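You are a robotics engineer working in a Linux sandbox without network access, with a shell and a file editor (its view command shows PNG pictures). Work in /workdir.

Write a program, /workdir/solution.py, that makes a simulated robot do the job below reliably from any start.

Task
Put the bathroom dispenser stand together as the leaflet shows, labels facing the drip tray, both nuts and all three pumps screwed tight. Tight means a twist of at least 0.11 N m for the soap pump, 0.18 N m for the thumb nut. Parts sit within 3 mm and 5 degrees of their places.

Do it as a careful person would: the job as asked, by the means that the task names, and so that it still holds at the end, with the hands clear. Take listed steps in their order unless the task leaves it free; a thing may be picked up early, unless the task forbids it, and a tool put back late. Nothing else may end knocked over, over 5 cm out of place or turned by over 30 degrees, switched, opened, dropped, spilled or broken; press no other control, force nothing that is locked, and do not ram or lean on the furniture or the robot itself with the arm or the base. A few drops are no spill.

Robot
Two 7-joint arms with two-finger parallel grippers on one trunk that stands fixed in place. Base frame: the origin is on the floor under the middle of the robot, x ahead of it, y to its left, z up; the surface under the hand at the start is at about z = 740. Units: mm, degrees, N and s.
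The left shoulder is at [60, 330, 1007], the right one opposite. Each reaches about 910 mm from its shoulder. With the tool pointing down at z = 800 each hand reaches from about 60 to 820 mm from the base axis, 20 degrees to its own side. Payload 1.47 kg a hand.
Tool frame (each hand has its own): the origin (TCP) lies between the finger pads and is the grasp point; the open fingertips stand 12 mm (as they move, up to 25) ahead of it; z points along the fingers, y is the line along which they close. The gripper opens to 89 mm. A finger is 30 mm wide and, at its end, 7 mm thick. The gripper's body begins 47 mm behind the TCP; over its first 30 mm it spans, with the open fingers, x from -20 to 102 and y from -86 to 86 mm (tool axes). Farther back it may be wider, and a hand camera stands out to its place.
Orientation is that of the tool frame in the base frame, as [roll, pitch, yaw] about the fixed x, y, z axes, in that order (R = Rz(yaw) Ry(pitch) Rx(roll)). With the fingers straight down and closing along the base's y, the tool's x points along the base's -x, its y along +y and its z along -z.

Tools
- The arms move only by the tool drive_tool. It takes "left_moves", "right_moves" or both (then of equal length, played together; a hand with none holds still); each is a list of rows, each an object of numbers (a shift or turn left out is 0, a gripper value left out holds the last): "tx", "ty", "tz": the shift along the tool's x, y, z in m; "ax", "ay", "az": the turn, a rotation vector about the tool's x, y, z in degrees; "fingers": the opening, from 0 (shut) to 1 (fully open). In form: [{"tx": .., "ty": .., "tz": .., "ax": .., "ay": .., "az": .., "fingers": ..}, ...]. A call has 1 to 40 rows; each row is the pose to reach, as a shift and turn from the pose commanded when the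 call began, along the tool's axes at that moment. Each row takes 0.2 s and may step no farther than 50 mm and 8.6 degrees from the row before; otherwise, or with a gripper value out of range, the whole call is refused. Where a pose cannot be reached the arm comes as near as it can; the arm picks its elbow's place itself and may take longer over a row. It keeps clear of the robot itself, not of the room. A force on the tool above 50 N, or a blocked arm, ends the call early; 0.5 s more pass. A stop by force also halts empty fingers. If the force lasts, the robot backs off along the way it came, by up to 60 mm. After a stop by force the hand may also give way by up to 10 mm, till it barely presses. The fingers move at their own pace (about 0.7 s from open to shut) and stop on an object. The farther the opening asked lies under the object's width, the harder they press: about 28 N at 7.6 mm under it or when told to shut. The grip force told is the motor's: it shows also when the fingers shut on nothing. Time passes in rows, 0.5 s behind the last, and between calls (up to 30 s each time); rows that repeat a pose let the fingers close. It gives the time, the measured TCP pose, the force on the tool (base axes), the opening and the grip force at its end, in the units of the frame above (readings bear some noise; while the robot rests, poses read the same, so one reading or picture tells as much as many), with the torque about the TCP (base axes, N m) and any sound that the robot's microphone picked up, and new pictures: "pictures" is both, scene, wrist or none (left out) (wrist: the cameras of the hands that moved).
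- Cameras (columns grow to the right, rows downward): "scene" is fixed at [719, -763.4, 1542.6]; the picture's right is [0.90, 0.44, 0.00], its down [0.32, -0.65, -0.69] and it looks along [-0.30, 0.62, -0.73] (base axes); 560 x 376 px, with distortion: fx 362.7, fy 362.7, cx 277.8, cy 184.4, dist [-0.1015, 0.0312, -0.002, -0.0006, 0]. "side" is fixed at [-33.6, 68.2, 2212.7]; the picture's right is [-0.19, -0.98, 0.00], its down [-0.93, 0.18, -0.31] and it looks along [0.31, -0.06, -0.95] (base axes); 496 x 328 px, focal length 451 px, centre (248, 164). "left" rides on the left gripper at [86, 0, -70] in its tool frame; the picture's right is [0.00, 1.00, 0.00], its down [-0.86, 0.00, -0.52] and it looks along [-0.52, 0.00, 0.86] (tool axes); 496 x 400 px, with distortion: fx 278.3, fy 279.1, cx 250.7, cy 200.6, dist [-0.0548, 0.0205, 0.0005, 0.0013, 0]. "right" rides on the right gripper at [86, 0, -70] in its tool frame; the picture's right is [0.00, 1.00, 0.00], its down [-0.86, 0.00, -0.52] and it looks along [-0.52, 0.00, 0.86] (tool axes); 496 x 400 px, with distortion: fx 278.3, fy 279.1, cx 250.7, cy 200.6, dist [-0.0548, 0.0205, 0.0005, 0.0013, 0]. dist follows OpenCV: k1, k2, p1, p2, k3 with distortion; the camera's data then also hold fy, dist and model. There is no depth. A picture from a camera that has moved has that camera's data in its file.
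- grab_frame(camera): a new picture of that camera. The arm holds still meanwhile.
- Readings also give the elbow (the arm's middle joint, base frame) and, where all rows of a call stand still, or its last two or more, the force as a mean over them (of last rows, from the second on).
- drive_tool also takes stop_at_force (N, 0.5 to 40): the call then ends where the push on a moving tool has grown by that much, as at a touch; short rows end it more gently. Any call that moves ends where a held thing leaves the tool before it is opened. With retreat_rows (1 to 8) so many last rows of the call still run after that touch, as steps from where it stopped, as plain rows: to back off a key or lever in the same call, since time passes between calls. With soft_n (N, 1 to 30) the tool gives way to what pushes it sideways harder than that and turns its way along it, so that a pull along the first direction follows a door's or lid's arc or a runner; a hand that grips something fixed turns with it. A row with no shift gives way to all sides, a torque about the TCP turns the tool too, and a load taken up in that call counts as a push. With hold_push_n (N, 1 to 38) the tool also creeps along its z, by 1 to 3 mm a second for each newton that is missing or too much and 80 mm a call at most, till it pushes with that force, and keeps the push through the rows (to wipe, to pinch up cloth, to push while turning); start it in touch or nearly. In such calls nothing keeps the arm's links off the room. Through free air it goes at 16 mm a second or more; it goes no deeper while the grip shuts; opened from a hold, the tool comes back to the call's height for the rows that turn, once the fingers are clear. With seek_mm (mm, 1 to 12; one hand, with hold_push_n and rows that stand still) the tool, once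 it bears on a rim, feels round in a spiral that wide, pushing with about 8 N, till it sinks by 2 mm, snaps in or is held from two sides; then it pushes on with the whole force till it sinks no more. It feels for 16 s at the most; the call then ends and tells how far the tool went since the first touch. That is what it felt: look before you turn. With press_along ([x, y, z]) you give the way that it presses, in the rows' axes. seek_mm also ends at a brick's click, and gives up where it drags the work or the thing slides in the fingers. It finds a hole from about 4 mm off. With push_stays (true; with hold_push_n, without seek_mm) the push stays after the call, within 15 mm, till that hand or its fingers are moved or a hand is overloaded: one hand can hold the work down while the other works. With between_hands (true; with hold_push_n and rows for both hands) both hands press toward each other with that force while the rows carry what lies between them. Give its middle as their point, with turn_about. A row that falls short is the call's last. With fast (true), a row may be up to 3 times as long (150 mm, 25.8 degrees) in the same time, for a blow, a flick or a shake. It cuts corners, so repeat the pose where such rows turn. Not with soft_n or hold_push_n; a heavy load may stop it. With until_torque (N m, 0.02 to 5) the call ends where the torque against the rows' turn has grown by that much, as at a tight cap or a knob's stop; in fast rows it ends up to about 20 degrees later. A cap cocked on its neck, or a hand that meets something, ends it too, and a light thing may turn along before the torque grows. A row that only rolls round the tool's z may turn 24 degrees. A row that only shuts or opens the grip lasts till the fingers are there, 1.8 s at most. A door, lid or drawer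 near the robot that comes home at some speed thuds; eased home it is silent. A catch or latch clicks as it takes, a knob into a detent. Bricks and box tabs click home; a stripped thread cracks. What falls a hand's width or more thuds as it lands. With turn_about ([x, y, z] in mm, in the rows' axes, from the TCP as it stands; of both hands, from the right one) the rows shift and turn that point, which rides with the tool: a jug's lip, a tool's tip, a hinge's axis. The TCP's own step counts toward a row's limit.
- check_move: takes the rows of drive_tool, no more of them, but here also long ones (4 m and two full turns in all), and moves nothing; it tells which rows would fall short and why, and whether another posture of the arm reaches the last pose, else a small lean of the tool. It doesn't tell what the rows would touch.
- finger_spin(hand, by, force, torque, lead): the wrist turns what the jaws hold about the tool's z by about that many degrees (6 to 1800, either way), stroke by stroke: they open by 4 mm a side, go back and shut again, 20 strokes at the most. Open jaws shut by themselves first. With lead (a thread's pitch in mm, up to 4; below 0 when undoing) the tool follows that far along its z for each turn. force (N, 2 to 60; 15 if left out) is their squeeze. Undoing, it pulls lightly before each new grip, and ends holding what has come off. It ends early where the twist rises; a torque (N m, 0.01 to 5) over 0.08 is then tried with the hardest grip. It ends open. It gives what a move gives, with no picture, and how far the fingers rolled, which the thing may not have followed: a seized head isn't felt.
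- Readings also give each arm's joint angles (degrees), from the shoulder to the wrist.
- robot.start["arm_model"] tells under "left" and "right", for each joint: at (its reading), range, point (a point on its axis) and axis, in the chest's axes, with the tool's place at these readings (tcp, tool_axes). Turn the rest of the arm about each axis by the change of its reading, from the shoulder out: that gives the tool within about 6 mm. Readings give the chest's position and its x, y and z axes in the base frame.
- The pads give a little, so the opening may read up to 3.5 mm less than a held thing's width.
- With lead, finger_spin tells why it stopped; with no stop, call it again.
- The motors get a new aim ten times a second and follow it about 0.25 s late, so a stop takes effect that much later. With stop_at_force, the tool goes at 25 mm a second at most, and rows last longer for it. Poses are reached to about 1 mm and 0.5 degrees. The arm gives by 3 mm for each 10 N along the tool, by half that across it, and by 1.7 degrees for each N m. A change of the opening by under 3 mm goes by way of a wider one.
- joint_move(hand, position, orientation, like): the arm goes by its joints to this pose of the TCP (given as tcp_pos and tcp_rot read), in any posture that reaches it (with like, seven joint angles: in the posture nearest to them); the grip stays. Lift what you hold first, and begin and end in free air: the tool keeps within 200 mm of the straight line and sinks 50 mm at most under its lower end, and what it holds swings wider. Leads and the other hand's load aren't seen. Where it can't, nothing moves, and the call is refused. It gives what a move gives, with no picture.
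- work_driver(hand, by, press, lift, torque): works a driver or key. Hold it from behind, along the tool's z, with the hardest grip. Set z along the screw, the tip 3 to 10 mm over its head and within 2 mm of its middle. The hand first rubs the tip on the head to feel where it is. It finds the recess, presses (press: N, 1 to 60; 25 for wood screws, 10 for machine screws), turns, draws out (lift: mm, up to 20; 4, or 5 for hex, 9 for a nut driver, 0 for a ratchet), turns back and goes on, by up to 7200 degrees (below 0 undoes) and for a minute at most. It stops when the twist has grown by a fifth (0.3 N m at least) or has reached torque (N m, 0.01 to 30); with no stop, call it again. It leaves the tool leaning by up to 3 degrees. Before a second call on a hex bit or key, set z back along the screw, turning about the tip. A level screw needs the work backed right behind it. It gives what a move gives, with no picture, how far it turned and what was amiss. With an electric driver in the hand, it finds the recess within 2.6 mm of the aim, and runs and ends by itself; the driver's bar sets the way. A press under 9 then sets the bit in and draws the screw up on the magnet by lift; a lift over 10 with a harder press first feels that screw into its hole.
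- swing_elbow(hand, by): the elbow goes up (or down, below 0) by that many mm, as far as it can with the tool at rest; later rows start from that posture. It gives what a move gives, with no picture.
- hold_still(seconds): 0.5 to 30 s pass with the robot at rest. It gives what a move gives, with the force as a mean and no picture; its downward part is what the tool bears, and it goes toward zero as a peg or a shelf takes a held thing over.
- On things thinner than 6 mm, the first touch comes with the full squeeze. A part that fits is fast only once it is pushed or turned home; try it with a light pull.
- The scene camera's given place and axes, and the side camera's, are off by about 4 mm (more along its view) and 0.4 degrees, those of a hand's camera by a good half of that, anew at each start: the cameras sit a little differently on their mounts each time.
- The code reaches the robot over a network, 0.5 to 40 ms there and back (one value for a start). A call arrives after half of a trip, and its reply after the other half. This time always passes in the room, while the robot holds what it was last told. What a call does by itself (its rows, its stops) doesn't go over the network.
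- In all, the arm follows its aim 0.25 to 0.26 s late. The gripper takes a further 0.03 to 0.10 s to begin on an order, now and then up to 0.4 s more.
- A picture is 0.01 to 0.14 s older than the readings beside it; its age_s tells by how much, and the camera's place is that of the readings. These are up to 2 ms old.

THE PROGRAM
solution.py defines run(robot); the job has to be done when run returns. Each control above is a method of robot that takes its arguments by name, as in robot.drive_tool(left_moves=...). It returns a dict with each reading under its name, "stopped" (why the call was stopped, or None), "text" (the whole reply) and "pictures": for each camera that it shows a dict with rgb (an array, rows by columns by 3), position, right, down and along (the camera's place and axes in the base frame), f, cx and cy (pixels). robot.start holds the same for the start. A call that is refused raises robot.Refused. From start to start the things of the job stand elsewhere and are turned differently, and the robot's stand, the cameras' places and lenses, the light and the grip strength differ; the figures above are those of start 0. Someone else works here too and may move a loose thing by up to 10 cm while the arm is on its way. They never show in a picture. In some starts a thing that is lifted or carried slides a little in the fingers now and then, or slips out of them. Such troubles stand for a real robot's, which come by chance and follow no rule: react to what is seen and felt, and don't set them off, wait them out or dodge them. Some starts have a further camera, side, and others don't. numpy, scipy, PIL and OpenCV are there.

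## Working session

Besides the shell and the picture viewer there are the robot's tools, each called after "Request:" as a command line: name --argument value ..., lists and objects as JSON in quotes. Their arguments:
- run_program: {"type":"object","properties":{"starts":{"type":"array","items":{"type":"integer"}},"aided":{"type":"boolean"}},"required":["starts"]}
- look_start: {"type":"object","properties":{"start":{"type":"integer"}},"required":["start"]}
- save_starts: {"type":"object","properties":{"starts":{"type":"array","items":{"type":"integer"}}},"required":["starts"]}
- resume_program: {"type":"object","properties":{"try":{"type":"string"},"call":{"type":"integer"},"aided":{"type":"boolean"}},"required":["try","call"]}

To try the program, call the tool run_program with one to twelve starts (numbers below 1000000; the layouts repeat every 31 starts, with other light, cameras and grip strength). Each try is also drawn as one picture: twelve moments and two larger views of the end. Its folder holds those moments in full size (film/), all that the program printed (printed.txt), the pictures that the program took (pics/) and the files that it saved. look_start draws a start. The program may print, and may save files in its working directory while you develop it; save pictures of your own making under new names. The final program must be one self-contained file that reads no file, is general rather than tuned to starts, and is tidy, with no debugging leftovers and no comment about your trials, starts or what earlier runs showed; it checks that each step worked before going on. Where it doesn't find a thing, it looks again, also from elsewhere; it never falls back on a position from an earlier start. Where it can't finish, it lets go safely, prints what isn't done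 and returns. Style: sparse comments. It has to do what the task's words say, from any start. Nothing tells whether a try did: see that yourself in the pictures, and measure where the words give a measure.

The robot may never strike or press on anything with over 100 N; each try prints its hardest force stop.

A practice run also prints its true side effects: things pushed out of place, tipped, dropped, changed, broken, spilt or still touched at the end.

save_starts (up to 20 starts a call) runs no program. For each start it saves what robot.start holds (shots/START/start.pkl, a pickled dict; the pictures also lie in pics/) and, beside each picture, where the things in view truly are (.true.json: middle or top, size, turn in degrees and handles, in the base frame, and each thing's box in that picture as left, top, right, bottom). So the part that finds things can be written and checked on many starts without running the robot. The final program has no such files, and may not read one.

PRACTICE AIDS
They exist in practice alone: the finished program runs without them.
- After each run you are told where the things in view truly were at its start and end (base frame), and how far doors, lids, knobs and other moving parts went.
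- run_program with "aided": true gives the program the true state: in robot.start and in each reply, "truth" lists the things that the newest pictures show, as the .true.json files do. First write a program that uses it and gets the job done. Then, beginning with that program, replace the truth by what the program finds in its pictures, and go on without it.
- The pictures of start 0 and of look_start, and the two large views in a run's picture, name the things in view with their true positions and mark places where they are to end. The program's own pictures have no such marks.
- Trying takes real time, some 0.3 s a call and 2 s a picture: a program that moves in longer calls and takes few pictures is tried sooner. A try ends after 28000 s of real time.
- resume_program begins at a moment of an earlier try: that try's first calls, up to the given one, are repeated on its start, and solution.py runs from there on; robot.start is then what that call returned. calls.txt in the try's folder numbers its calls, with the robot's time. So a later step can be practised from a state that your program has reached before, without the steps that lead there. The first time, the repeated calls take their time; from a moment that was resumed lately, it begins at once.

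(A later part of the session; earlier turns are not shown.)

```bash
cd /workdir; ls; wc -l src/*; ls tools; cat src/p1_geometry.py src/p2_parts.py
```

```text
__pycache__
pics
runs
shots
solution.py
src
start0
tools
view
    25 src/e1.py
    26 src/e10.py
    22 src/e11.py
    18 src/e12.py
    18 src/e13.py
    17 src/e14.py
    38 src/e2.py
    10 src/e3.py
    36 src/e4.py
    31 src/e5.py
    21 src/e6.py
    11 src/e7.py
    17 src/e8.py
    26 src/e9.py
   281 src/p1_geometry.py
   122 src/p2_parts.py
   327 src/p3_fit.py
   196 src/p4_arm.py
   335 src/p5_room.py
   196 src/p6_cell.py
   334 src/p7_job.py
    77 src/x_base.py
    82 src/x_debug.py
    72 src/x_lab.py
  2338 total
ba.py
bd.sh
bx.sh
det.py
dev.py
geo.py
last.sh
lay.py
lg.sh
mock.py
mont.py
opt.py
ov.py
show.py
snaps.py
"""Assembles the bathroom dispenser stand. Units: mm, degrees, N; poses are 4 x 4 matrices."""
import collections
import contextlib
import copy
import functools
import itertools

import cv2
import numpy as np
from scipy import ndimage
from scipy.spatial.transform import Rotation

TABLE = 740.0
OPEN = 89.0
UP = np.array([0.0, 0.0, 1.0])


class Trouble(Exception):
    """A step did not work."""


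# ---------------------------------------------------------------- poses

def norm(v):
    v = np.asarray(v)
    return np.sqrt(np.einsum("...i,...i", v, v))


def unit(v):
    v = np.asarray(v, float)
    return v / np.maximum(norm(v), 1e-9)[..., None]


def frame(axes=np.eye(3), origin=(0, 0, 0)):
    pose = np.eye(4)
    pose[:3, :3], pose[:3, 3] = axes, origin
    return pose


def shift(x=0, y=0, z=0):
    return frame(origin=(x, y, z))


def turn(x=0, y=0, z=0):
    return frame(Rotation.from_rotvec([x, y, z], degrees=True).as_matrix())


def upright(x, y, yaw=0, z=TABLE):
    return shift(x, y, z) @ turn(z=yaw)


def inverse(pose):
    return frame(pose[:3, :3].T, -pose[:3, :3].T @ pose[:3, 3])


def apply(pose, points):
    return np.asarray(points, float) @ pose[:3, :3].T + pose[:3, 3]


def rotation_between(a, b):
    return Rotation.from_matrix(b[:3, :3] @ a[:3, :3].T).as_rotvec(degrees=True)


def yaw_of(pose):
    return np.degrees(np.arctan2(pose[1, 0], pose[0, 0]))


def angle_between(a, b):
    return np.degrees(np.arccos(np.clip(unit(a) @ unit(b), -1, 1)))


def nudged(pose, twist):
    """The pose shifted, and turned about its own origin, in base axes."""
    return frame(turn(*twist[3:])[:3, :3] @ pose[:3, :3], pose[:3, 3] + twist[:3])


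def ramp(values, low, high):
    return np.clip((values - low) / (high - low), 0, 1)


def blend(a, b, part):
    return nudged(a, part * np.r_[b[:3, 3] - a[:3, 3], rotation_between(a, b)])


def aimed(z, x):
    """Axes with this z, and with x as near to the given one as can be."""
    z = unit(z)
    y = unit(np.cross(z, x))
    return np.c_[np.cross(y, z), y, z]


def lattice(*axes):
    return np.array(list(itertools.product(*axes)), float)


# ---------------------------------------------------------------- solids
# An outline is a set of rows: point, normal of the plane through eye and edge, tone.
# The tone is -1 where the inside is darker than the outside, 1 where lighter, else 0.

NO_EDGES = np.zeros((0, 7))


def edge_rows(points, tangents, outward, eye, tone):
    normals = unit(np.cross(points - eye, tangents))
    normals *= np.where(np.sum(normals * outward, -1) < 0, -1, 1)[:, None]
    return np.c_[points, normals, np.full(len(points), tone)]


def line_rows(a, b, outward, eye, tone, gap):
    count = max(1, int(norm(b - a) / gap))
    parts = (np.arange(count)[:, None] + 0.5) / count
    return edge_rows(a + parts * (b - a), b - a, outward, eye, tone)


def circle(count):
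    angles = np.arange(count) * 2 * np.pi / count
    return np.c_[np.cos(angles), np.sin(angles), np.zeros(count)]


class Box:
    def __init__(self, x, y, z, tone=0, fillet=0, edges=True):
        spans = np.array([s if np.ndim(s) else (-s, s) for s in (x, y, z)], float)
        self.mid, self.half = spans.mean(1), np.ptp(spans, axis=1) / 2
        self.tone, self.fillet, self.edges = tone, fillet, edges
        self.corners = self.mid + self.half * lattice(*[(-1, 1)] * 3)

    def distance(self, points):
        d = np.abs(points - self.mid) - self.half
        return norm(np.maximum(d, 0)) + np.minimum(d.max(-1), 0)

    def entry(self, eye, rays):
        """The multiple of each ray at which it enters; infinite where it misses."""
        half = self.half - min(0.4 + 0.6 * self.fillet, 0.8 * self.half.min())
        a, b = (self.mid - half - eye) / rays, (self.mid + half - eye) / rays
        enter = np.maximum(np.minimum(a, b).max(1), 0)
        return np.where(enter < np.maximum(a, b).min(1), enter, np.inf)

    def outline(self, eye, gap):
        rows, core, axes = [NO_EDGES], self.half - self.fillet, np.eye(3)
        for k, si, sj in itertools.product(range(3 * self.edges), (-1, 1), (-1, 1)):
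            ni, nj = si * axes[k - 1], sj * axes[k - 2]
            mid, along = self.mid + (ni + nj) * core, axes[k] * core
            facing = sum(n @ (eye - mid) > 0 for n in (ni, nj))
            if facing == 1 or facing == 2 and not self.fillet:
                new = line_rows(mid - along, mid + along, ni + nj, eye, self.tone * (facing == 1), gap)
                new[:, :3] += self.fillet * new[:, 3:6]
                rows.append(new)
        return np.vstack(rows)

    def skin(self, gap):
        points = lattice(*[np.linspace(-h, h, int(2 * h / gap) + 2) for h in self.half])
        return self.mid + points[np.isclose(np.abs(points), self.half).any(1)]


class Cylinder:
    def __init__(self, radius, z, x=0, y=0, tone=0, edges=True):
        self.radius, self.mid, self.half = radius, np.array([x, y, np.mean(z)]), np.ptp(z) / 2
        self.tone, self.edges = tone, edges
        self.corners = np.vstack([self.mid + radius * circle(16) + s * self.half * UP for s in (-1, 1)])

    def distance(self, points):
        p = points - self.mid
        r, z = norm(p[..., :2]) - self.radius, np.abs(p[..., 2]) - self.half
        return np.hypot(np.maximum(r, 0), np.maximum(z, 0)) + np.minimum(np.maximum(r, z), 0)

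    def entry(self, eye, rays):
        o = eye - self.mid
        a, b = np.sum(rays[:, :2] ** 2, 1), rays[:, :2] @ o[:2]
        root = np.sqrt(np.maximum(b * b - a * (o[:2] @ o[:2] - (self.radius - 0.4) ** 2), 0))
        caps = (np.array([[-1], [1]]) * (self.half - 0.4) - o[2]) / rays[:, 2]
        enter = np.maximum(np.maximum((-b - root) / a, caps.min(0)), 0)
        return np.where(enter < np.minimum((-b + root) / a, caps.max(0)), enter, np.inf)

    def outline(self, eye, gap):
        rows, o = [NO_EDGES], eye - self.mid
        if not self.edges:
            return NO_EDGES
        ring = circle(max(10, int(6.3 * self.radius / gap)))
        for s in (-1, 1):
            points = self.mid + self.radius * ring + s * self.half * UP
            side, cap = ring @ o > self.radius, s * o[2] > self.half
            new = edge_rows(points, np.cross(UP, ring), ring + s * UP, eye, self.tone)
            rows.append(new[(side != cap) | (cap and not self.tone)])
            if norm(o[:2]) > self.radius:
                a = np.arctan2(o[1], o[0]) + s * np.arccos(self.radius / norm(o[:2]))
                out = np.array([np.cos(a), np.sin(a), 0])
                mid = self.mid + self.radius * out
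                rows.append(line_rows(mid - self.half * UP, mid + self.half * UP, out, eye, self.tone, gap))
        return np.vstack(rows)

    def skin(self, gap):
        ring = circle(max(4, int(6.3 * self.radius / gap) + 1)) * self.radius
        levels = np.linspace(-self.half, self.half, int(2 * self.half / gap) + 2)
        return np.vstack([self.mid + ring + z * UP for z in levels])


class Ring:
    """A round edge on a face that looks up."""

    def __init__(self, radius, z, x=0, y=0, tone=0):
        self.radius, self.mid, self.tone = radius, np.array([x, y, z]), tone

    def outline(self, eye, gap):
        if eye[2] < self.mid[2]:
            return NO_EDGES
        ring = circle(max(10, int(6.3 * self.radius / gap)))
        return edge_rows(self.mid + self.radius * ring, np.cross(UP, ring), ring, eye, self.tone)


class Patch:
    """A rectangular edge on a face; it shows from the side that u x v points to."""

    def __init__(self, mid, u, v, tone=0):
        self.mid, self.u, self.v = (np.array(a, float) for a in (mid, u, v))
        self.tone = tone

    def outline(self, eye, gap):
        if unit(np.cross(self.u, self.v)) @ unit(eye - self.mid) < 0.2:
            return NO_EDGES
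        sides = [(s * a, b) for a, b in ((self.u, self.v), (self.v, self.u)) for s in (-1, 1)]
        return np.vstack([line_rows(self.mid + a - b, self.mid + a + b, a, eye, self.tone, gap) for a, b in sides])


class Line:
    def __init__(self, a, b, outward, tone=0):
        self.a, self.b, self.outward = (np.array(v, float) for v in (a, b, outward))
        self.tone = tone

    def outline(self, eye, gap):
        return line_rows(self.a, self.b, self.outward, eye, self.tone, gap)


class Thing:
    """Solids give its bulk, marks its further edges, rests the ways in which it can lie on a table.

    Probes are pairs of a shade and the points that show it; holds are where fingers can take it.
    """
    name, colour, solids, marks, probes, holds = "", None, [], [], [], []
    rests, set_downs, period, mistaken_for, loose, sure = [np.eye(4)], [np.eye(4)], 180, (0,), True, 0.3

    def __init__(self, pose=None):
        self.pose, self.views, self.fitted = pose, [], False
        corners = np.vstack([s.corners for s in self.solids])
        self.bounds = Box(*np.c_[corners.min(0), corners.max(0)])

    @property
    def middle(self):
        return apply(self.pose, self.bounds.mid)

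    @property
    def corners(self):
        return apply(self.pose, np.vstack([s.corners for s in self.solids]))

    def distance(self, points, within=np.inf):
        local = apply(inverse(self.pose), points)
        d = self.bounds.distance(local)
        near = d < within
        if near.any():
            d[near] = np.min([s.distance(local[near]) for s in self.solids], 0)
        return d

    def entry(self, eye, rays):
        eye, rays = apply(inverse(self.pose), eye), rays @ self.pose[:3, :3] + 1e-9
        enter = self.bounds.entry(eye, rays)
        met = np.isfinite(enter)
        if met.any():
            enter[met] = np.min([s.entry(eye, rays[met]) for s in self.solids], 0)
        return enter

    def hides(self, eye, points):
        return self.entry(eye, points - eye) < 1

    def outline(self, eye, gap):
        eye = apply(inverse(self.pose), eye)
        rows = np.vstack([part.outline(eye, gap) for part in self.solids + self.marks])
        return np.c_[apply(self.pose, rows[:, :3]), rows[:, 3:6] @ self.pose[:3, :3].T, rows[:, 6]]

    @classmethod
    @functools.cache
    def skin(cls, gap):
        return np.vstack([s.skin(gap) for s in cls.solids])


# ---------------------------------------------------------------- the things
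# Each stands on its own z = 0. On the stand, x runs from the first bottle to the last
# and -y points to the tray. A bottle's label and a pump's spout also look along -y.
# A hold is: a point between the pads, the way they close, the width, how far past it the tips may go, and a cost.

PLATE, ROW, TRAY_ROW, POST_TOP, STUD_TOP, BOTTLE_TOP, BAR_TOP = 12.0, 22.0, -31.0, 108.0, 126.0, 117.0, 6.0
SOCKETS, POSTS = (-70.0, 0.0, 70.0), (-126.0, 126.0)


class Stand(Thing):
    name, colour, period, mistaken_for, loose = "stand", "steel", 360, (0, 180), False
    solids = ([Box(142, 55, (0, PLATE), fillet=4.5), Box(95, (TRAY_ROW - 21, TRAY_ROW + 21), (PLATE, 15), edges=False)]
              + [Box((x - 26.5, x + 26.5), (ROW - 26.5, ROW + 26.5), (PLATE, 33), edges=False) for x in SOCKETS]
              + [Cylinder(6.9, (PLATE, POST_TOP), x, ROW) for x in POSTS]
              + [Cylinder(3.1, (POST_TOP, STUD_TOP), x, ROW) for x in POSTS])
    marks = ([Patch((0, TRAY_ROW, 14), (93.2, 0, 0), (0, 19.4, 0))]
             + [Patch((x, ROW, 33.2), (24.7, 0, 0), (0, 24.7, 0)) for x in SOCKETS])
    probes = [("steel", lattice((-95, -45, -25, 25, 45, 95), (5, 22, 39), (30,))),
              ("steel", lattice(SOCKETS, (ROW - 25, ROW + 25), (30,))),
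              ("steel", np.r_[lattice((-120, -60, 0, 60, 120), (-53,), (10,)), lattice((-141, 141), (-30, 30), (10,))]),
              ("plain", np.r_[lattice((-120, 120), (-25,), (10,)), lattice((-155, 155), (-30,), (0,)),
                              lattice((-100, -30, 30, 100), (-70, 72), (0,))])]


class Bottle(Thing):
    period, mistaken_for, rests = 90, (0, 30, -30), [np.eye(4), shift(0, 50, 21.6) @ turn(x=90)]
    solids = [Box(21.6, 21.6, (0, 94.7), fillet=3), Cylinder(10.7, (94.7, BOTTLE_TOP))]
    marks = [Ring(7.6, BOTTLE_TOP, tone=-1)]
    holds = [((0, 0, z), way, 43.5, (14, 6), cost) for z, cost in ((76, 0), (55, 1)) for way in np.eye(3)[:2]]

    def __init__(self, name="bottle", colour="cream", pose=None):
        super().__init__(pose)
        self.name, self.colour, self.label_found = name, colour, False
        self.probes = [(colour, 16 * circle(8) + 90 * UP), (colour, np.r_[14 * circle(4) + 12 * UP, 14 * circle(4) + 50 * UP])]
        if colour == "cream":
            self.probes.append(("white", 15 * circle(8) + 92 * UP))


class Bar(Thing):
    name, colour, rests = "lock bar", "brass", [shift(z=14), np.eye(4)]
    solids = [Box(140, 19, (0, BAR_TOP), fillet=0.1)]
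    marks = [Ring(12.2, BAR_TOP, x) for x in SOCKETS] + [Ring(4.3, BAR_TOP, x) for x in POSTS]
    probes = [("brass", lattice((-135, -105, -35, 35, 105, 135), (-14, 14), (5,))),
              ("plain", lattice((-152, 152), (-12, 12), (0,)))]
    holds = [((x, 0, 3), (0, 1, 0), 38, (3.5, 1.5, -1), abs(x) / 30) for x in (0, -35, 35)]


class Tray(Thing):
    name, colour = "drip tray", "dark"
    solids = [Box(90, 17, (0, 16), tone=-1, fillet=5)]
    marks = [Patch((0, 0, 16), (88, 0, 0), (0, 14.5, 0), -1)]
    probes = [("dark", lattice(np.linspace(-84, 84, 8), (-12, 12), (10,)))]
    holds = [((x, 0, 13), (0, 1, 0), 34, (4, 2, -1), abs(x) / 40) for x in (0, -25, 25, -50, 50)]


class Nut(Thing):
    name, colour, period, sure = "thumb nut", "dark", 1, 0.45
    solids = [Cylinder(13, (3.7, 17.4)), Cylinder(7, (0, 3.7), edges=False)]
    probes = [("dark", 9 * circle(8) + 15 * UP), ("light", 22 * circle(8) + 10 * UP)]
    holds = [((0, 0, 10.5), way, 26.3, (6, 3, -1), 0) for way in circle(24)[:12]]


class Pump(Thing):
    name, colour, period, sure = "soap pump", "dark", 360, 0.4
    rests = ([shift(z=z) @ turn(x=tilt) @ shift(z=-70) for z, tilt in ((15.5, 102), (16, 90), (18, 76), (28, 102))]
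             + [turn(x=15), shift(z=100) @ turn(x=180)])
    solids = [Cylinder(15.7, (62.2, 78), tone=-1), Cylinder(11.4, (87, 100.2), tone=-1),
              Cylinder(4, (78, 87), edges=False), Cylinder(2.2, (0.6, 62.2), tone=1),
              Box(3.1, (-34, -9), (93.2, 99.4), tone=-1, fillet=2.9)]
    probes = [("dark", np.r_[11 * circle(4) + 70 * UP, 6 * circle(4) + 93 * UP]),
              ("tube", lattice((0,), (0,), (6, 14, 22, 30, 38, 46)))]
    set_downs = [rests[0] @ turn(z=78), rests[0] @ turn(z=-78)]
    holds = [((0, 0, z), way, *more) for way in circle(24)[:12] for z, *more in (
        (70, 31.6, (8, 4, 1), 0), (75, 31.6, (8, 4), 0.5), (93.5, 22.8, (5, 1), 3), (45, 4.4, (6,), 5), (15, 4.4, (6,), 6))]


class Holder(Thing):
    name, colour, loose = "pump holder", "wood", False
    solids = [Box(115, 35, (0, 12)), Box(115, 22, (62, 78)), Box((-115, -103), 22, (12, 62)), Box((103, 115), 22, (12, 62))]
    marks = [Ring(3, 78, x, tone=-1) for x in (-75, 0, 75)]
    probes = [("wood", lattice(np.linspace(-110, 110, 5), (-17, 17), (75,))),
              ("wood", lattice((-105, 0, 105), (-28, 28), (10,)))]


class Rest(Thing):
    name, colour, loose = "bar rest", "wood", False
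    solids = [Box(96, 30, (0, 14), edges=False)]


class Leaflet(Thing):
    name, colour, loose, period = "leaflet", "white", False, 360
    rests = [shift(z=5) @ turn(x=60)]
    solids = [Box(210, (-4, 297), (-150, 0), edges=False)]
    marks = [Patch((0, 148.5, 0), (210, 0, 0), (0, 148.5, 0), 1)]
    probes = [("white", lattice(np.linspace(-195, 195, 8), (12, 35), (0,))),
              ("white", lattice((-200, 200), (80, 140, 200, 280), (0,))),
              ("steel", lattice((-150, -50, 50, 150), (50, 65, 165, 180), (0,))),
              ("plain", lattice(np.linspace(-195, 195, 8), (-14,), (12,)))]


def finger_reach(opening):
    """How far the fingertips stand ahead of the TCP."""
    return np.sqrt(55 ** 2 - (opening / 2 - 9) ** 2) - 30


def finger_hulls(opening):
    tip, y = finger_reach(opening), opening / 2
    hulls = [lattice((-16, 15), (y - 0.5, y + 6.5), (tip - 45, tip - 0.5)),
             lattice((-9, 9), (y, y + 13), (tip - 45, tip - 12)),
             np.vstack([lattice((-17, 17), (y, y + 19), (tip - 38, tip - 52)),
                        lattice((-17, 17), (8, 54 + 0.38 * opening), (-45,))])]
    return [hull * [1, side, 1] for hull in hulls for side in (-1, 1)]


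class ShutFingers(Thing):
    solids = [Box(1, 1, 1, edges=False)]
    marks = [line for s in (-1, 1) for line in (
        Line((15, 2 * s, 22.8), (15, 5.4 * s, 22.8), UP, -1), Line((15, 6.1 * s, 22), (15, 6.1 * s, 12), (0, s, 0), -1),
        Line((8.6, 8 * s, 11.8), (8.6, 12 * s, 11.8), UP, -1),
        Line((8.6, 12.8 * s, 11), (8.6, 12.8 * s, -3), (0, s, 0), -1))]
```

```bash
cd /workdir; cat src/p3_fit.py
```

```text
# ---------------------------------------------------------------- pictures

CAMERA = frame(aimed((-0.517, 0, 0.856), (0, 1, 0)), (85.6, 0, -70.4))


class View:
    """A picture without distortion. Its camera's mount error is shared, and is refined in place."""

    def __init__(self, picture, mount, tool=None, opening=0, table_from=440):
        self.focal = np.array([picture["f"], picture.get("fy", picture["f"])])
        self.centre = np.array([picture["cx"], picture["cy"]])
        rgb = np.asarray(picture["rgb"])
        self.size = np.array(rgb.shape[1::-1])
        matrix = np.vstack([np.c_[np.diag(self.focal), self.centre], UP])
        maps = cv2.initUndistortRectifyMap(matrix, np.array(picture.get("dist", np.zeros(5)), float), None,
                                           matrix, tuple(self.size), cv2.CV_32FC1)
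        straight = cv2.remap(rgb.astype(np.float32), *maps, cv2.INTER_CUBIC, borderMode=cv2.BORDER_REPLICATE)
        self.smooth = cv2.GaussianBlur(np.maximum(straight, 0), (0, 0), 0.6)
        place = picture["position"] if tool is None else apply(tool, CAMERA[:3, 3])
        self.given = frame(aimed(picture["along"], picture["right"]), place)
        self.mount, self.tool, self.table_from = mount, tool, table_from
        self.free = np.zeros(rgb.shape[:2], np.float32)
        self.free[3:-3, 3:-3] = 1
        if tool is not None:
            for hull in finger_hulls(opening):
                self.paint(self.free, apply(tool, hull), 0, grow=3)

    @property
    def pose(self):
        return self.given @ shift(*self.mount[:3]) @ turn(*self.mount[3:])

    @property
    def eye(self):
        return self.pose[:3, 3]

    def project(self, points):
        local = apply(inverse(self.pose), points)
        return local[..., :2] / np.maximum(local[..., 2:], 5) * self.focal + self.centre

    def rays(self, pixels):
        flat = (np.asarray(pixels, float) - self.centre) / self.focal
        return unit(np.concatenate([flat, np.ones_like(flat[..., :1])], -1)) @ self.pose[:3, :3].T

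    def paint(self, image, corners, value, grow=0):
        hull = cv2.convexHull(np.round(self.project(corners) * 8).astype(np.int32))
        cv2.fillConvexPoly(image, hull, value, shift=3)
        if grow:
            cv2.polylines(image, [hull], True, value, 2 * grow, shift=3)

    def tones(self):
        """Logarithms of the colours, with the table's as zero."""
        def terms(pixels):
            u, v = np.moveaxis(pixels / self.size * 2 - 1, -1, 0)
            return np.stack([1 + 0 * u, u, v, u * u, u * v, v * v], -1)

        logs = np.log(self.smooth + 2)
        pixels = self.project(lattice(np.arange(self.table_from, 1000, 6), np.arange(-550, 550, 6), (TABLE,)))
        pixels = pixels[sample(self.free, pixels) > 0.5]
        if len(pixels) < 300:
            return logs - np.median(logs, (0, 1))
        values, basis = sample(logs, pixels), terms(pixels)
        light = np.vstack([np.median(values, 0), np.zeros((5, 3))])
        for width in (0.2, 0.12, 0.08):
            miss = values - basis @ light
            weighted = basis.T * np.exp(-(miss.mean(1) / width) ** 2 - (np.ptp(miss, axis=1) / 0.05) ** 2)
            stiff = np.diag([1e-6] + [0.004 * len(pixels)] * 5)
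            light = np.linalg.solve(weighted @ basis + stiff, weighted @ values)
        return logs - terms(np.dstack(np.meshgrid(*map(np.arange, self.size)))) @ light

    def shades(self):
        red, green, blue = np.moveaxis(self.tones().astype(np.float32), -1, 0)
        light, chroma = (red + green + blue) / 3, np.hypot(red - green, green - blue)
        hue, vivid = np.degrees(np.arctan2(green - blue, red - green)), ramp(chroma, 0.12, 0.22)
        dark = ramp(light, -0.35, -0.65) * ramp(chroma, 0.35, 0.22)
        sharp = cv2.GaussianBlur(np.abs(light - cv2.GaussianBlur(light, (0, 0), 2)), (0, 0), 1.5)
        ridge = light - cv2.morphologyEx(light, cv2.MORPH_OPEN, cv2.getStructuringElement(cv2.MORPH_ELLIPSE, (11, 11)))
        grey = 1 - cv2.dilate(np.maximum(vivid, cv2.blur(ramp(light, -0.8, -1.1), (5, 5))), np.ones((5, 5)))
        shades = {name: vivid * ramp(np.abs(hue - middle), width + 5, width - 3) for name, middle, width in
                  (("green", 140, 30), ("brown", 30, 19), ("wood", 53, 10), ("brass", 76, 13))}
        shades.update(dark=dark, light=1 - dark, white=ramp(light, 0.05, 0.25) * (1 - vivid),
                      cream=ramp(cv2.blur(red - blue, (3, 3)), 0.01, 0.05) * (1 - vivid),
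                      steel=ramp(sharp, 0.015, 0.06) * grey,
                      plain=ramp(sharp, 0.05, 0.015) * (1 - vivid) * ramp(np.abs(light), 0.6, 0.25),
                      tube=cv2.dilate(ramp(ridge, 0.06, 0.22) * ramp(light, -0.7, -0.1), np.ones((2, 2))))
        return shades

    def depths(self, things):
        """How far from the eye the nearest of these things is, at each pixel."""
        pixels = np.dstack(np.meshgrid(*(np.arange(1, size, 3) for size in self.size)))
        rays = self.rays(pixels).reshape(-1, 3)
        depths = np.min([np.full(len(rays), 9999)] + [thing.entry(self.eye, rays) for thing in things], 0)
        return cv2.resize(depths.reshape(pixels.shape[:2]).astype(np.float32), tuple(self.size),
                          interpolation=cv2.INTER_NEAREST)

    def sees(self, points, blockers):
        seen = sample(self.free, self.project(points)) > 0.9
        for thing in blockers:
            if seen.any():
                seen[seen] = ~thing.hides(self.eye, points[seen])
        return seen


def sample(image, pixels):
    shape = pixels.shape[:-1]
    flat = pixels.reshape(-1, 2).astype(np.float32)
    padded = np.pad(flat, ((0, 256 - len(flat) % 256), (0, 0))).reshape(-1, 256, 2)
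    values = cv2.remap(image, padded, None, cv2.INTER_LINEAR).reshape(-1, *image.shape[2:])
    return values[:len(flat)].reshape(shape + image.shape[2:])


class EdgeMatch:
    """The steps in brightness or colour that lie across a thing's visible edges in one view."""

    def __init__(self, thing, view, blockers, reach, own=False):
        pose = view.pose
        eye = pose[:3, 3]
        rows = thing.outline(eye, max(1.5, 4 * norm(thing.middle - eye) / view.focal[0]))
        if own:
            rows = rows[~thing.hides(eye, rows[:, :3])]
        else:
            rows = rows[view.sees(rows[:, :3], [thing] + [b for b in blockers if b is not thing])]
        self.points, normals, tones = rows[:, :3], rows[:, 3:6], rows[:, 6:]
        local, local_normals = apply(inverse(pose), self.points), normals @ pose[:3, :3]
        across = unit(local_normals[:, :2])
        scale = (view.focal[0] / local[:, 2] / norm(local_normals[:, :2]))[:, None]
        lever = np.radians(np.cross(self.points - thing.pose[:3, 3], normals))
        self.by_pose = scale * np.c_[normals, lever]
        self.by_mount = -scale * np.c_[local_normals, np.radians(np.cross(local, local_normals))]

        pitch = 0.7
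        steps = np.arange(-reach - 2, reach + 2.01, pitch)
        pixels = view.project(self.points)[:, None] + steps[:, None] * across[:, None]
        along = across[:, None, ::-1] * [1, -1]
        profile = np.mean([sample(view.smooth, pixels + k * along) for k in (-1.2, 0, 1.2)], 0)
        slope = (profile[:, 2:] - profile[:, :-2]) / (2 * pitch) / (profile.mean(1, keepdims=True) + 30)
        size = norm(slope) / np.sqrt(3) * (tones * slope.sum(-1) <= 0)
        before, at, after = size[:, :-2], size[:, 1:-1], size[:, 2:]
        peak = (at > before) & (at >= after)
        if not own:
            peak &= sample(view.free, pixels[:, 2:-2]) > 0.5
        self.offsets = steps[2:-2] + pitch * 0.5 * (before - after) / np.minimum(before - 2 * at + after, -1e-9) * peak
        self.strength = peak * at ** 2 / (at ** 2 + 0.04 ** 2)

    def support(self, width=1.0):
        return np.max(self.strength * np.exp(-0.5 * (self.offsets / width) ** 2), 1, initial=0)

    def pull(self, moved, width):
        misses = self.offsets - moved[:, None]
        weights = self.strength * np.exp(-0.5 * (misses / width) ** 2)
        total = weights.sum(1)
        return (weights * self.offsets).sum(1) / (total + 1e-9), total / (total + 0.15)


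def freedom(shifts, turns, axes=np.eye(3)):
    """How far a pose may be off along and about these axes, as a basis of twists."""
    return np.kron(np.eye(2), axes) * np.r_[shifts, turns]


FLAT = freedom((20, 20, 0), (0, 0, 15))
TUMBLED = freedom((10, 10, 6), (10, 10, 10))
MOUNT_SPREAD = np.array([2.0, 2.0, 2.0, 0.2, 0.2, 0.2])


def fit(thing, views, blockers, basis=FLAT, widths=(4, 2, 1)):
    """Moves the thing till its edges meet those in the views; gives the part of them that is borne out."""
    total = np.zeros(basis.shape[1])
    for width in widths:
        matches = [EdgeMatch(thing, view, blockers, 2.5 * width) for view in views]
        step = np.zeros_like(total)
        for _ in range(8):
            normal, right = np.eye(len(step)), -total
            for match in matches:
                jacobian = match.by_pose @ basis
                target, weight = match.pull(jacobian @ step, width)
                weighted = jacobian.T * weight / (1 + width) ** 2
                normal, right = normal + weighted @ jacobian, right + weighted @ target
            step = np.linalg.solve(normal, right)
        thing.pose, total = nudged(thing.pose, basis @ step), total + step
    return edge_support(thing, views, blockers)


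def best_fit(thing, variants, *fitting):
    results = []
    for variant in variants:
        thing.pose = variant
        results.append((fit(thing, *fitting), thing.pose))
    support, thing.pose = max(results, key=lambda result: result[0])
    return support


def edge_support(thing, views, blockers):
    support = np.concatenate([EdgeMatch(thing, view, blockers, 2).support() for view in views])
    return support.sum() / (len(support) + 5)


def calibrate(things, views, blockers, fingers=(), widths=(2, 1.2, 0.8, 0.8)):
    """Refines the cameras' mounts together with the poses of things that stand on the table."""
    mounts = list({id(view.mount): view.mount for view in views}.values())
    count = 6 * (len(things) + len(mounts))
    slot = {id(item): slice(6 * i, 6 * i + 6) for i, item in enumerate(list(things) + mounts)}
    for width in widths:
        pairs = [(t, v, EdgeMatch(t, v, blockers, 2.5 * width)) for t in things for v in views]
        pairs += [(None, v, EdgeMatch(ShutFingers(v.tool), v, (), 4 * width, own=True)) for v in fingers]
        step = np.zeros(count)
        for _ in range(8):
            normal, right = np.eye(count), np.zeros(count)
            for mount in mounts:
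                right[slot[id(mount)]] = -mount / MOUNT_SPREAD
            for thing, view, match in pairs:
                jacobian = np.zeros((len(match.points), count))
                jacobian[:, slot[id(view.mount)]] = match.by_mount * MOUNT_SPREAD
                if thing:
                    jacobian[:, slot[id(thing)]] = match.by_pose @ FLAT
                target, weight = match.pull(jacobian @ step, width if thing else 1.5 * width)
                weighted = jacobian.T * weight / (1 + width) ** 2
                normal, right = normal + weighted @ jacobian, right + weighted @ target
            step = np.linalg.solve(normal, right)
        for thing in things:
            thing.pose = nudged(thing.pose, FLAT @ step[slot[id(thing)]])
        for mount in mounts:
            mount += MOUNT_SPREAD * step[slot[id(mount)]]


def shade_support(thing, views, blockers):
    """How well the views show the thing's shades where it is thought to be."""
    others, result = [b for b in blockers if b is not thing], 1.0
    for shade, points in thing.probes:
        points = apply(thing.pose, points)
        values = np.concatenate([sample(v.shades[shade], v.project(points))[v.sees(points, others)] for v in views])
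        result *= (values.sum() + 0.3) / (len(values) + 1)
    return result ** (1 / len(thing.probes))


def likely_poses(thing, views, known, region, count):
    """The resting poses within the region that best meet the thing's probes."""
    step = 3 if thing.bounds.half.max() < 60 else 5
    margin = int(norm(thing.bounds.half) / step) * 2 + 12
    xs, ys = (np.arange(low - margin * step, high + margin * step, step) for low, high in region)
    grid = np.stack(np.meshgrid(xs, ys, 0, indexing="ij"), -1)[:, :, 0]
    usable = [view.free.copy() for view in views]
    for view, mask in zip(views, usable):
        for other in known:
            if other.colour in (thing.colour, "white") or (other.colour, thing.colour) == ("wood", "brown"):
                for solid in other.solids:
                    view.paint(mask, apply(other.pose, solid.corners), 0, grow=1)

    depths = [view.depths(known) for view in views]

    @functools.cache
    def layer(shade, level):
        total, weight, points = 0.1, 0.3, grid + (TABLE + 5 * level) * UP
        for view, mask, depth in zip(views, usable, depths):
            pixels = view.project(points).astype(np.float32)
            seen = cv2.remap(mask if shade == thing.colour else view.free, pixels, None, cv2.INTER_NEAREST)
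            seen *= cv2.remap(depth, pixels, None, cv2.INTER_NEAREST) > norm(points - view.eye) - 10
            total = total + seen * cv2.remap(view.shades[shade], pixels, None, cv2.INTER_LINEAR)
            weight = weight + seen
        return total / weight

    def strip(image, i, j):
        return image[margin + i:len(xs) - margin + i, margin + j:len(ys) - margin + j]

    poses, best, which = [], 0, 0
    for rest in thing.rests:
        period = thing.period if rest[2, 2] > 0.99 else 360
        for yaw in np.arange(0, period, 15 if isinstance(thing, Bottle) else 5):
            poses.append(turn(z=yaw) @ rest)
            score = 1
            for shade, points in thing.probes:
                cells = np.round(apply(poses[-1], points) / [step, step, 5]).astype(int).tolist()
                score = score * sum(strip(layer(shade, k), i, j) for i, j, k in cells) / len(cells)
            best, which = np.maximum(best, score), np.where(score > best, len(poses) - 1, which)
    peaks = np.argwhere((best == ndimage.maximum_filter(best, 7)) & (best > 0.25 ** len(thing.probes)))
    peaks = sorted(map(tuple, peaks), key=lambda cell: -best[cell])[:count]
    return [shift(*(strip(grid, 0, 0)[cell] + TABLE * UP)) @ poses[which[cell]] for cell in peaks]


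def settle(thing, views, blockers, widths=(6, 3, 1.5, 1)):
    """Fits the thing from where it roughly is; gives how well edges and shades bear the result out."""
    start, basis = thing.pose, FLAT
    if isinstance(thing, Pump):
        spouts = [start @ turn(z=roll) for roll in range(0, 360, 15)]
        tips = np.array([apply(pose, lattice((0,), (-22, -28, -32), (95,))) for pose in spouts])
        dark = sum(sample(view.shades["dark"] * view.free, view.project(tips)).sum(1) for view in views)
        gaps = [tips[..., 2] - TABLE] + [other.distance(tips) for other in blockers if other is not thing]
        dark = (dark + 0.1) * (np.min(gaps, (0, 2)) > -3)
        dark = dark * (dark >= ndimage.maximum_filter1d(dark, 5, mode="wrap"))
        variants, basis = [spouts[i] for i in np.argsort(-dark)[:2]], TUMBLED
    else:
        variants = [start @ turn(z=yaw) for yaw in (thing.mistaken_for if start[2, 2] > 0.9 else (0,))]
    return best_fit(thing, variants, views, blockers, basis, widths) * np.sqrt(shade_support(thing, views, blockers))


def search(thing, views, known, region, count=5):
    """Puts the thing where the views show it best; gives how sure that is."""
    results = [(0, None)]
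    for pose in likely_poses(thing, views, known, region, count):
        thing.pose = pose
        showing = [view for view in views if view.sees(thing.corners, ()).any()]
        if showing:
            score = settle(thing, showing, known)
            core = apply(thing.pose, [solid.mid for solid in thing.solids[:2]])
            if all(other.distance(core).min() > -1 for other in known):
                results.append((score, thing.pose))
    score, thing.pose = max(results, key=lambda result: result[0])
    return score


def find_label(bottle, blockers):
    """Turns the bottle's frame so that -y is the labelled face; else gives the faces that are still in doubt."""
    others, contrasts = [b for b in blockers if b is not bottle], np.full(4, np.nan)
    faces = np.array([bottle.pose @ turn(z=90 * side) for side in range(4)])
    for side, face in enumerate(faces):
        label, blank = (apply(face, lattice((-8, 0, 8), (-21.8,), z)) for z in ((40, 48, 62, 70), (10, 16, 22)))
        best = 0.22
        for view in bottle.views:
            facing = unit(label.mean(0) - view.eye) @ face[:3, 1]
            seen = [points[view.sees(points, others)] for points in (label, blank)]
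            if facing > best and min(map(len, seen)) > 3:
                inner, outer = (np.median(np.log(sample(view.smooth, view.project(p)) + 2).mean(1)) for p in seen)
                contrasts[side], best = (outer - inner) * (1 if bottle.colour == "cream" else -1), facing
    likely = contrasts > 0.6 if np.any(contrasts > 0.6) else ~(contrasts < 0.4)
    if likely.sum() == 1:
        bottle.pose, bottle.label_found = faces[likely][0], True
    return -faces[likely if likely.any() else ~likely, :3, 1]
```

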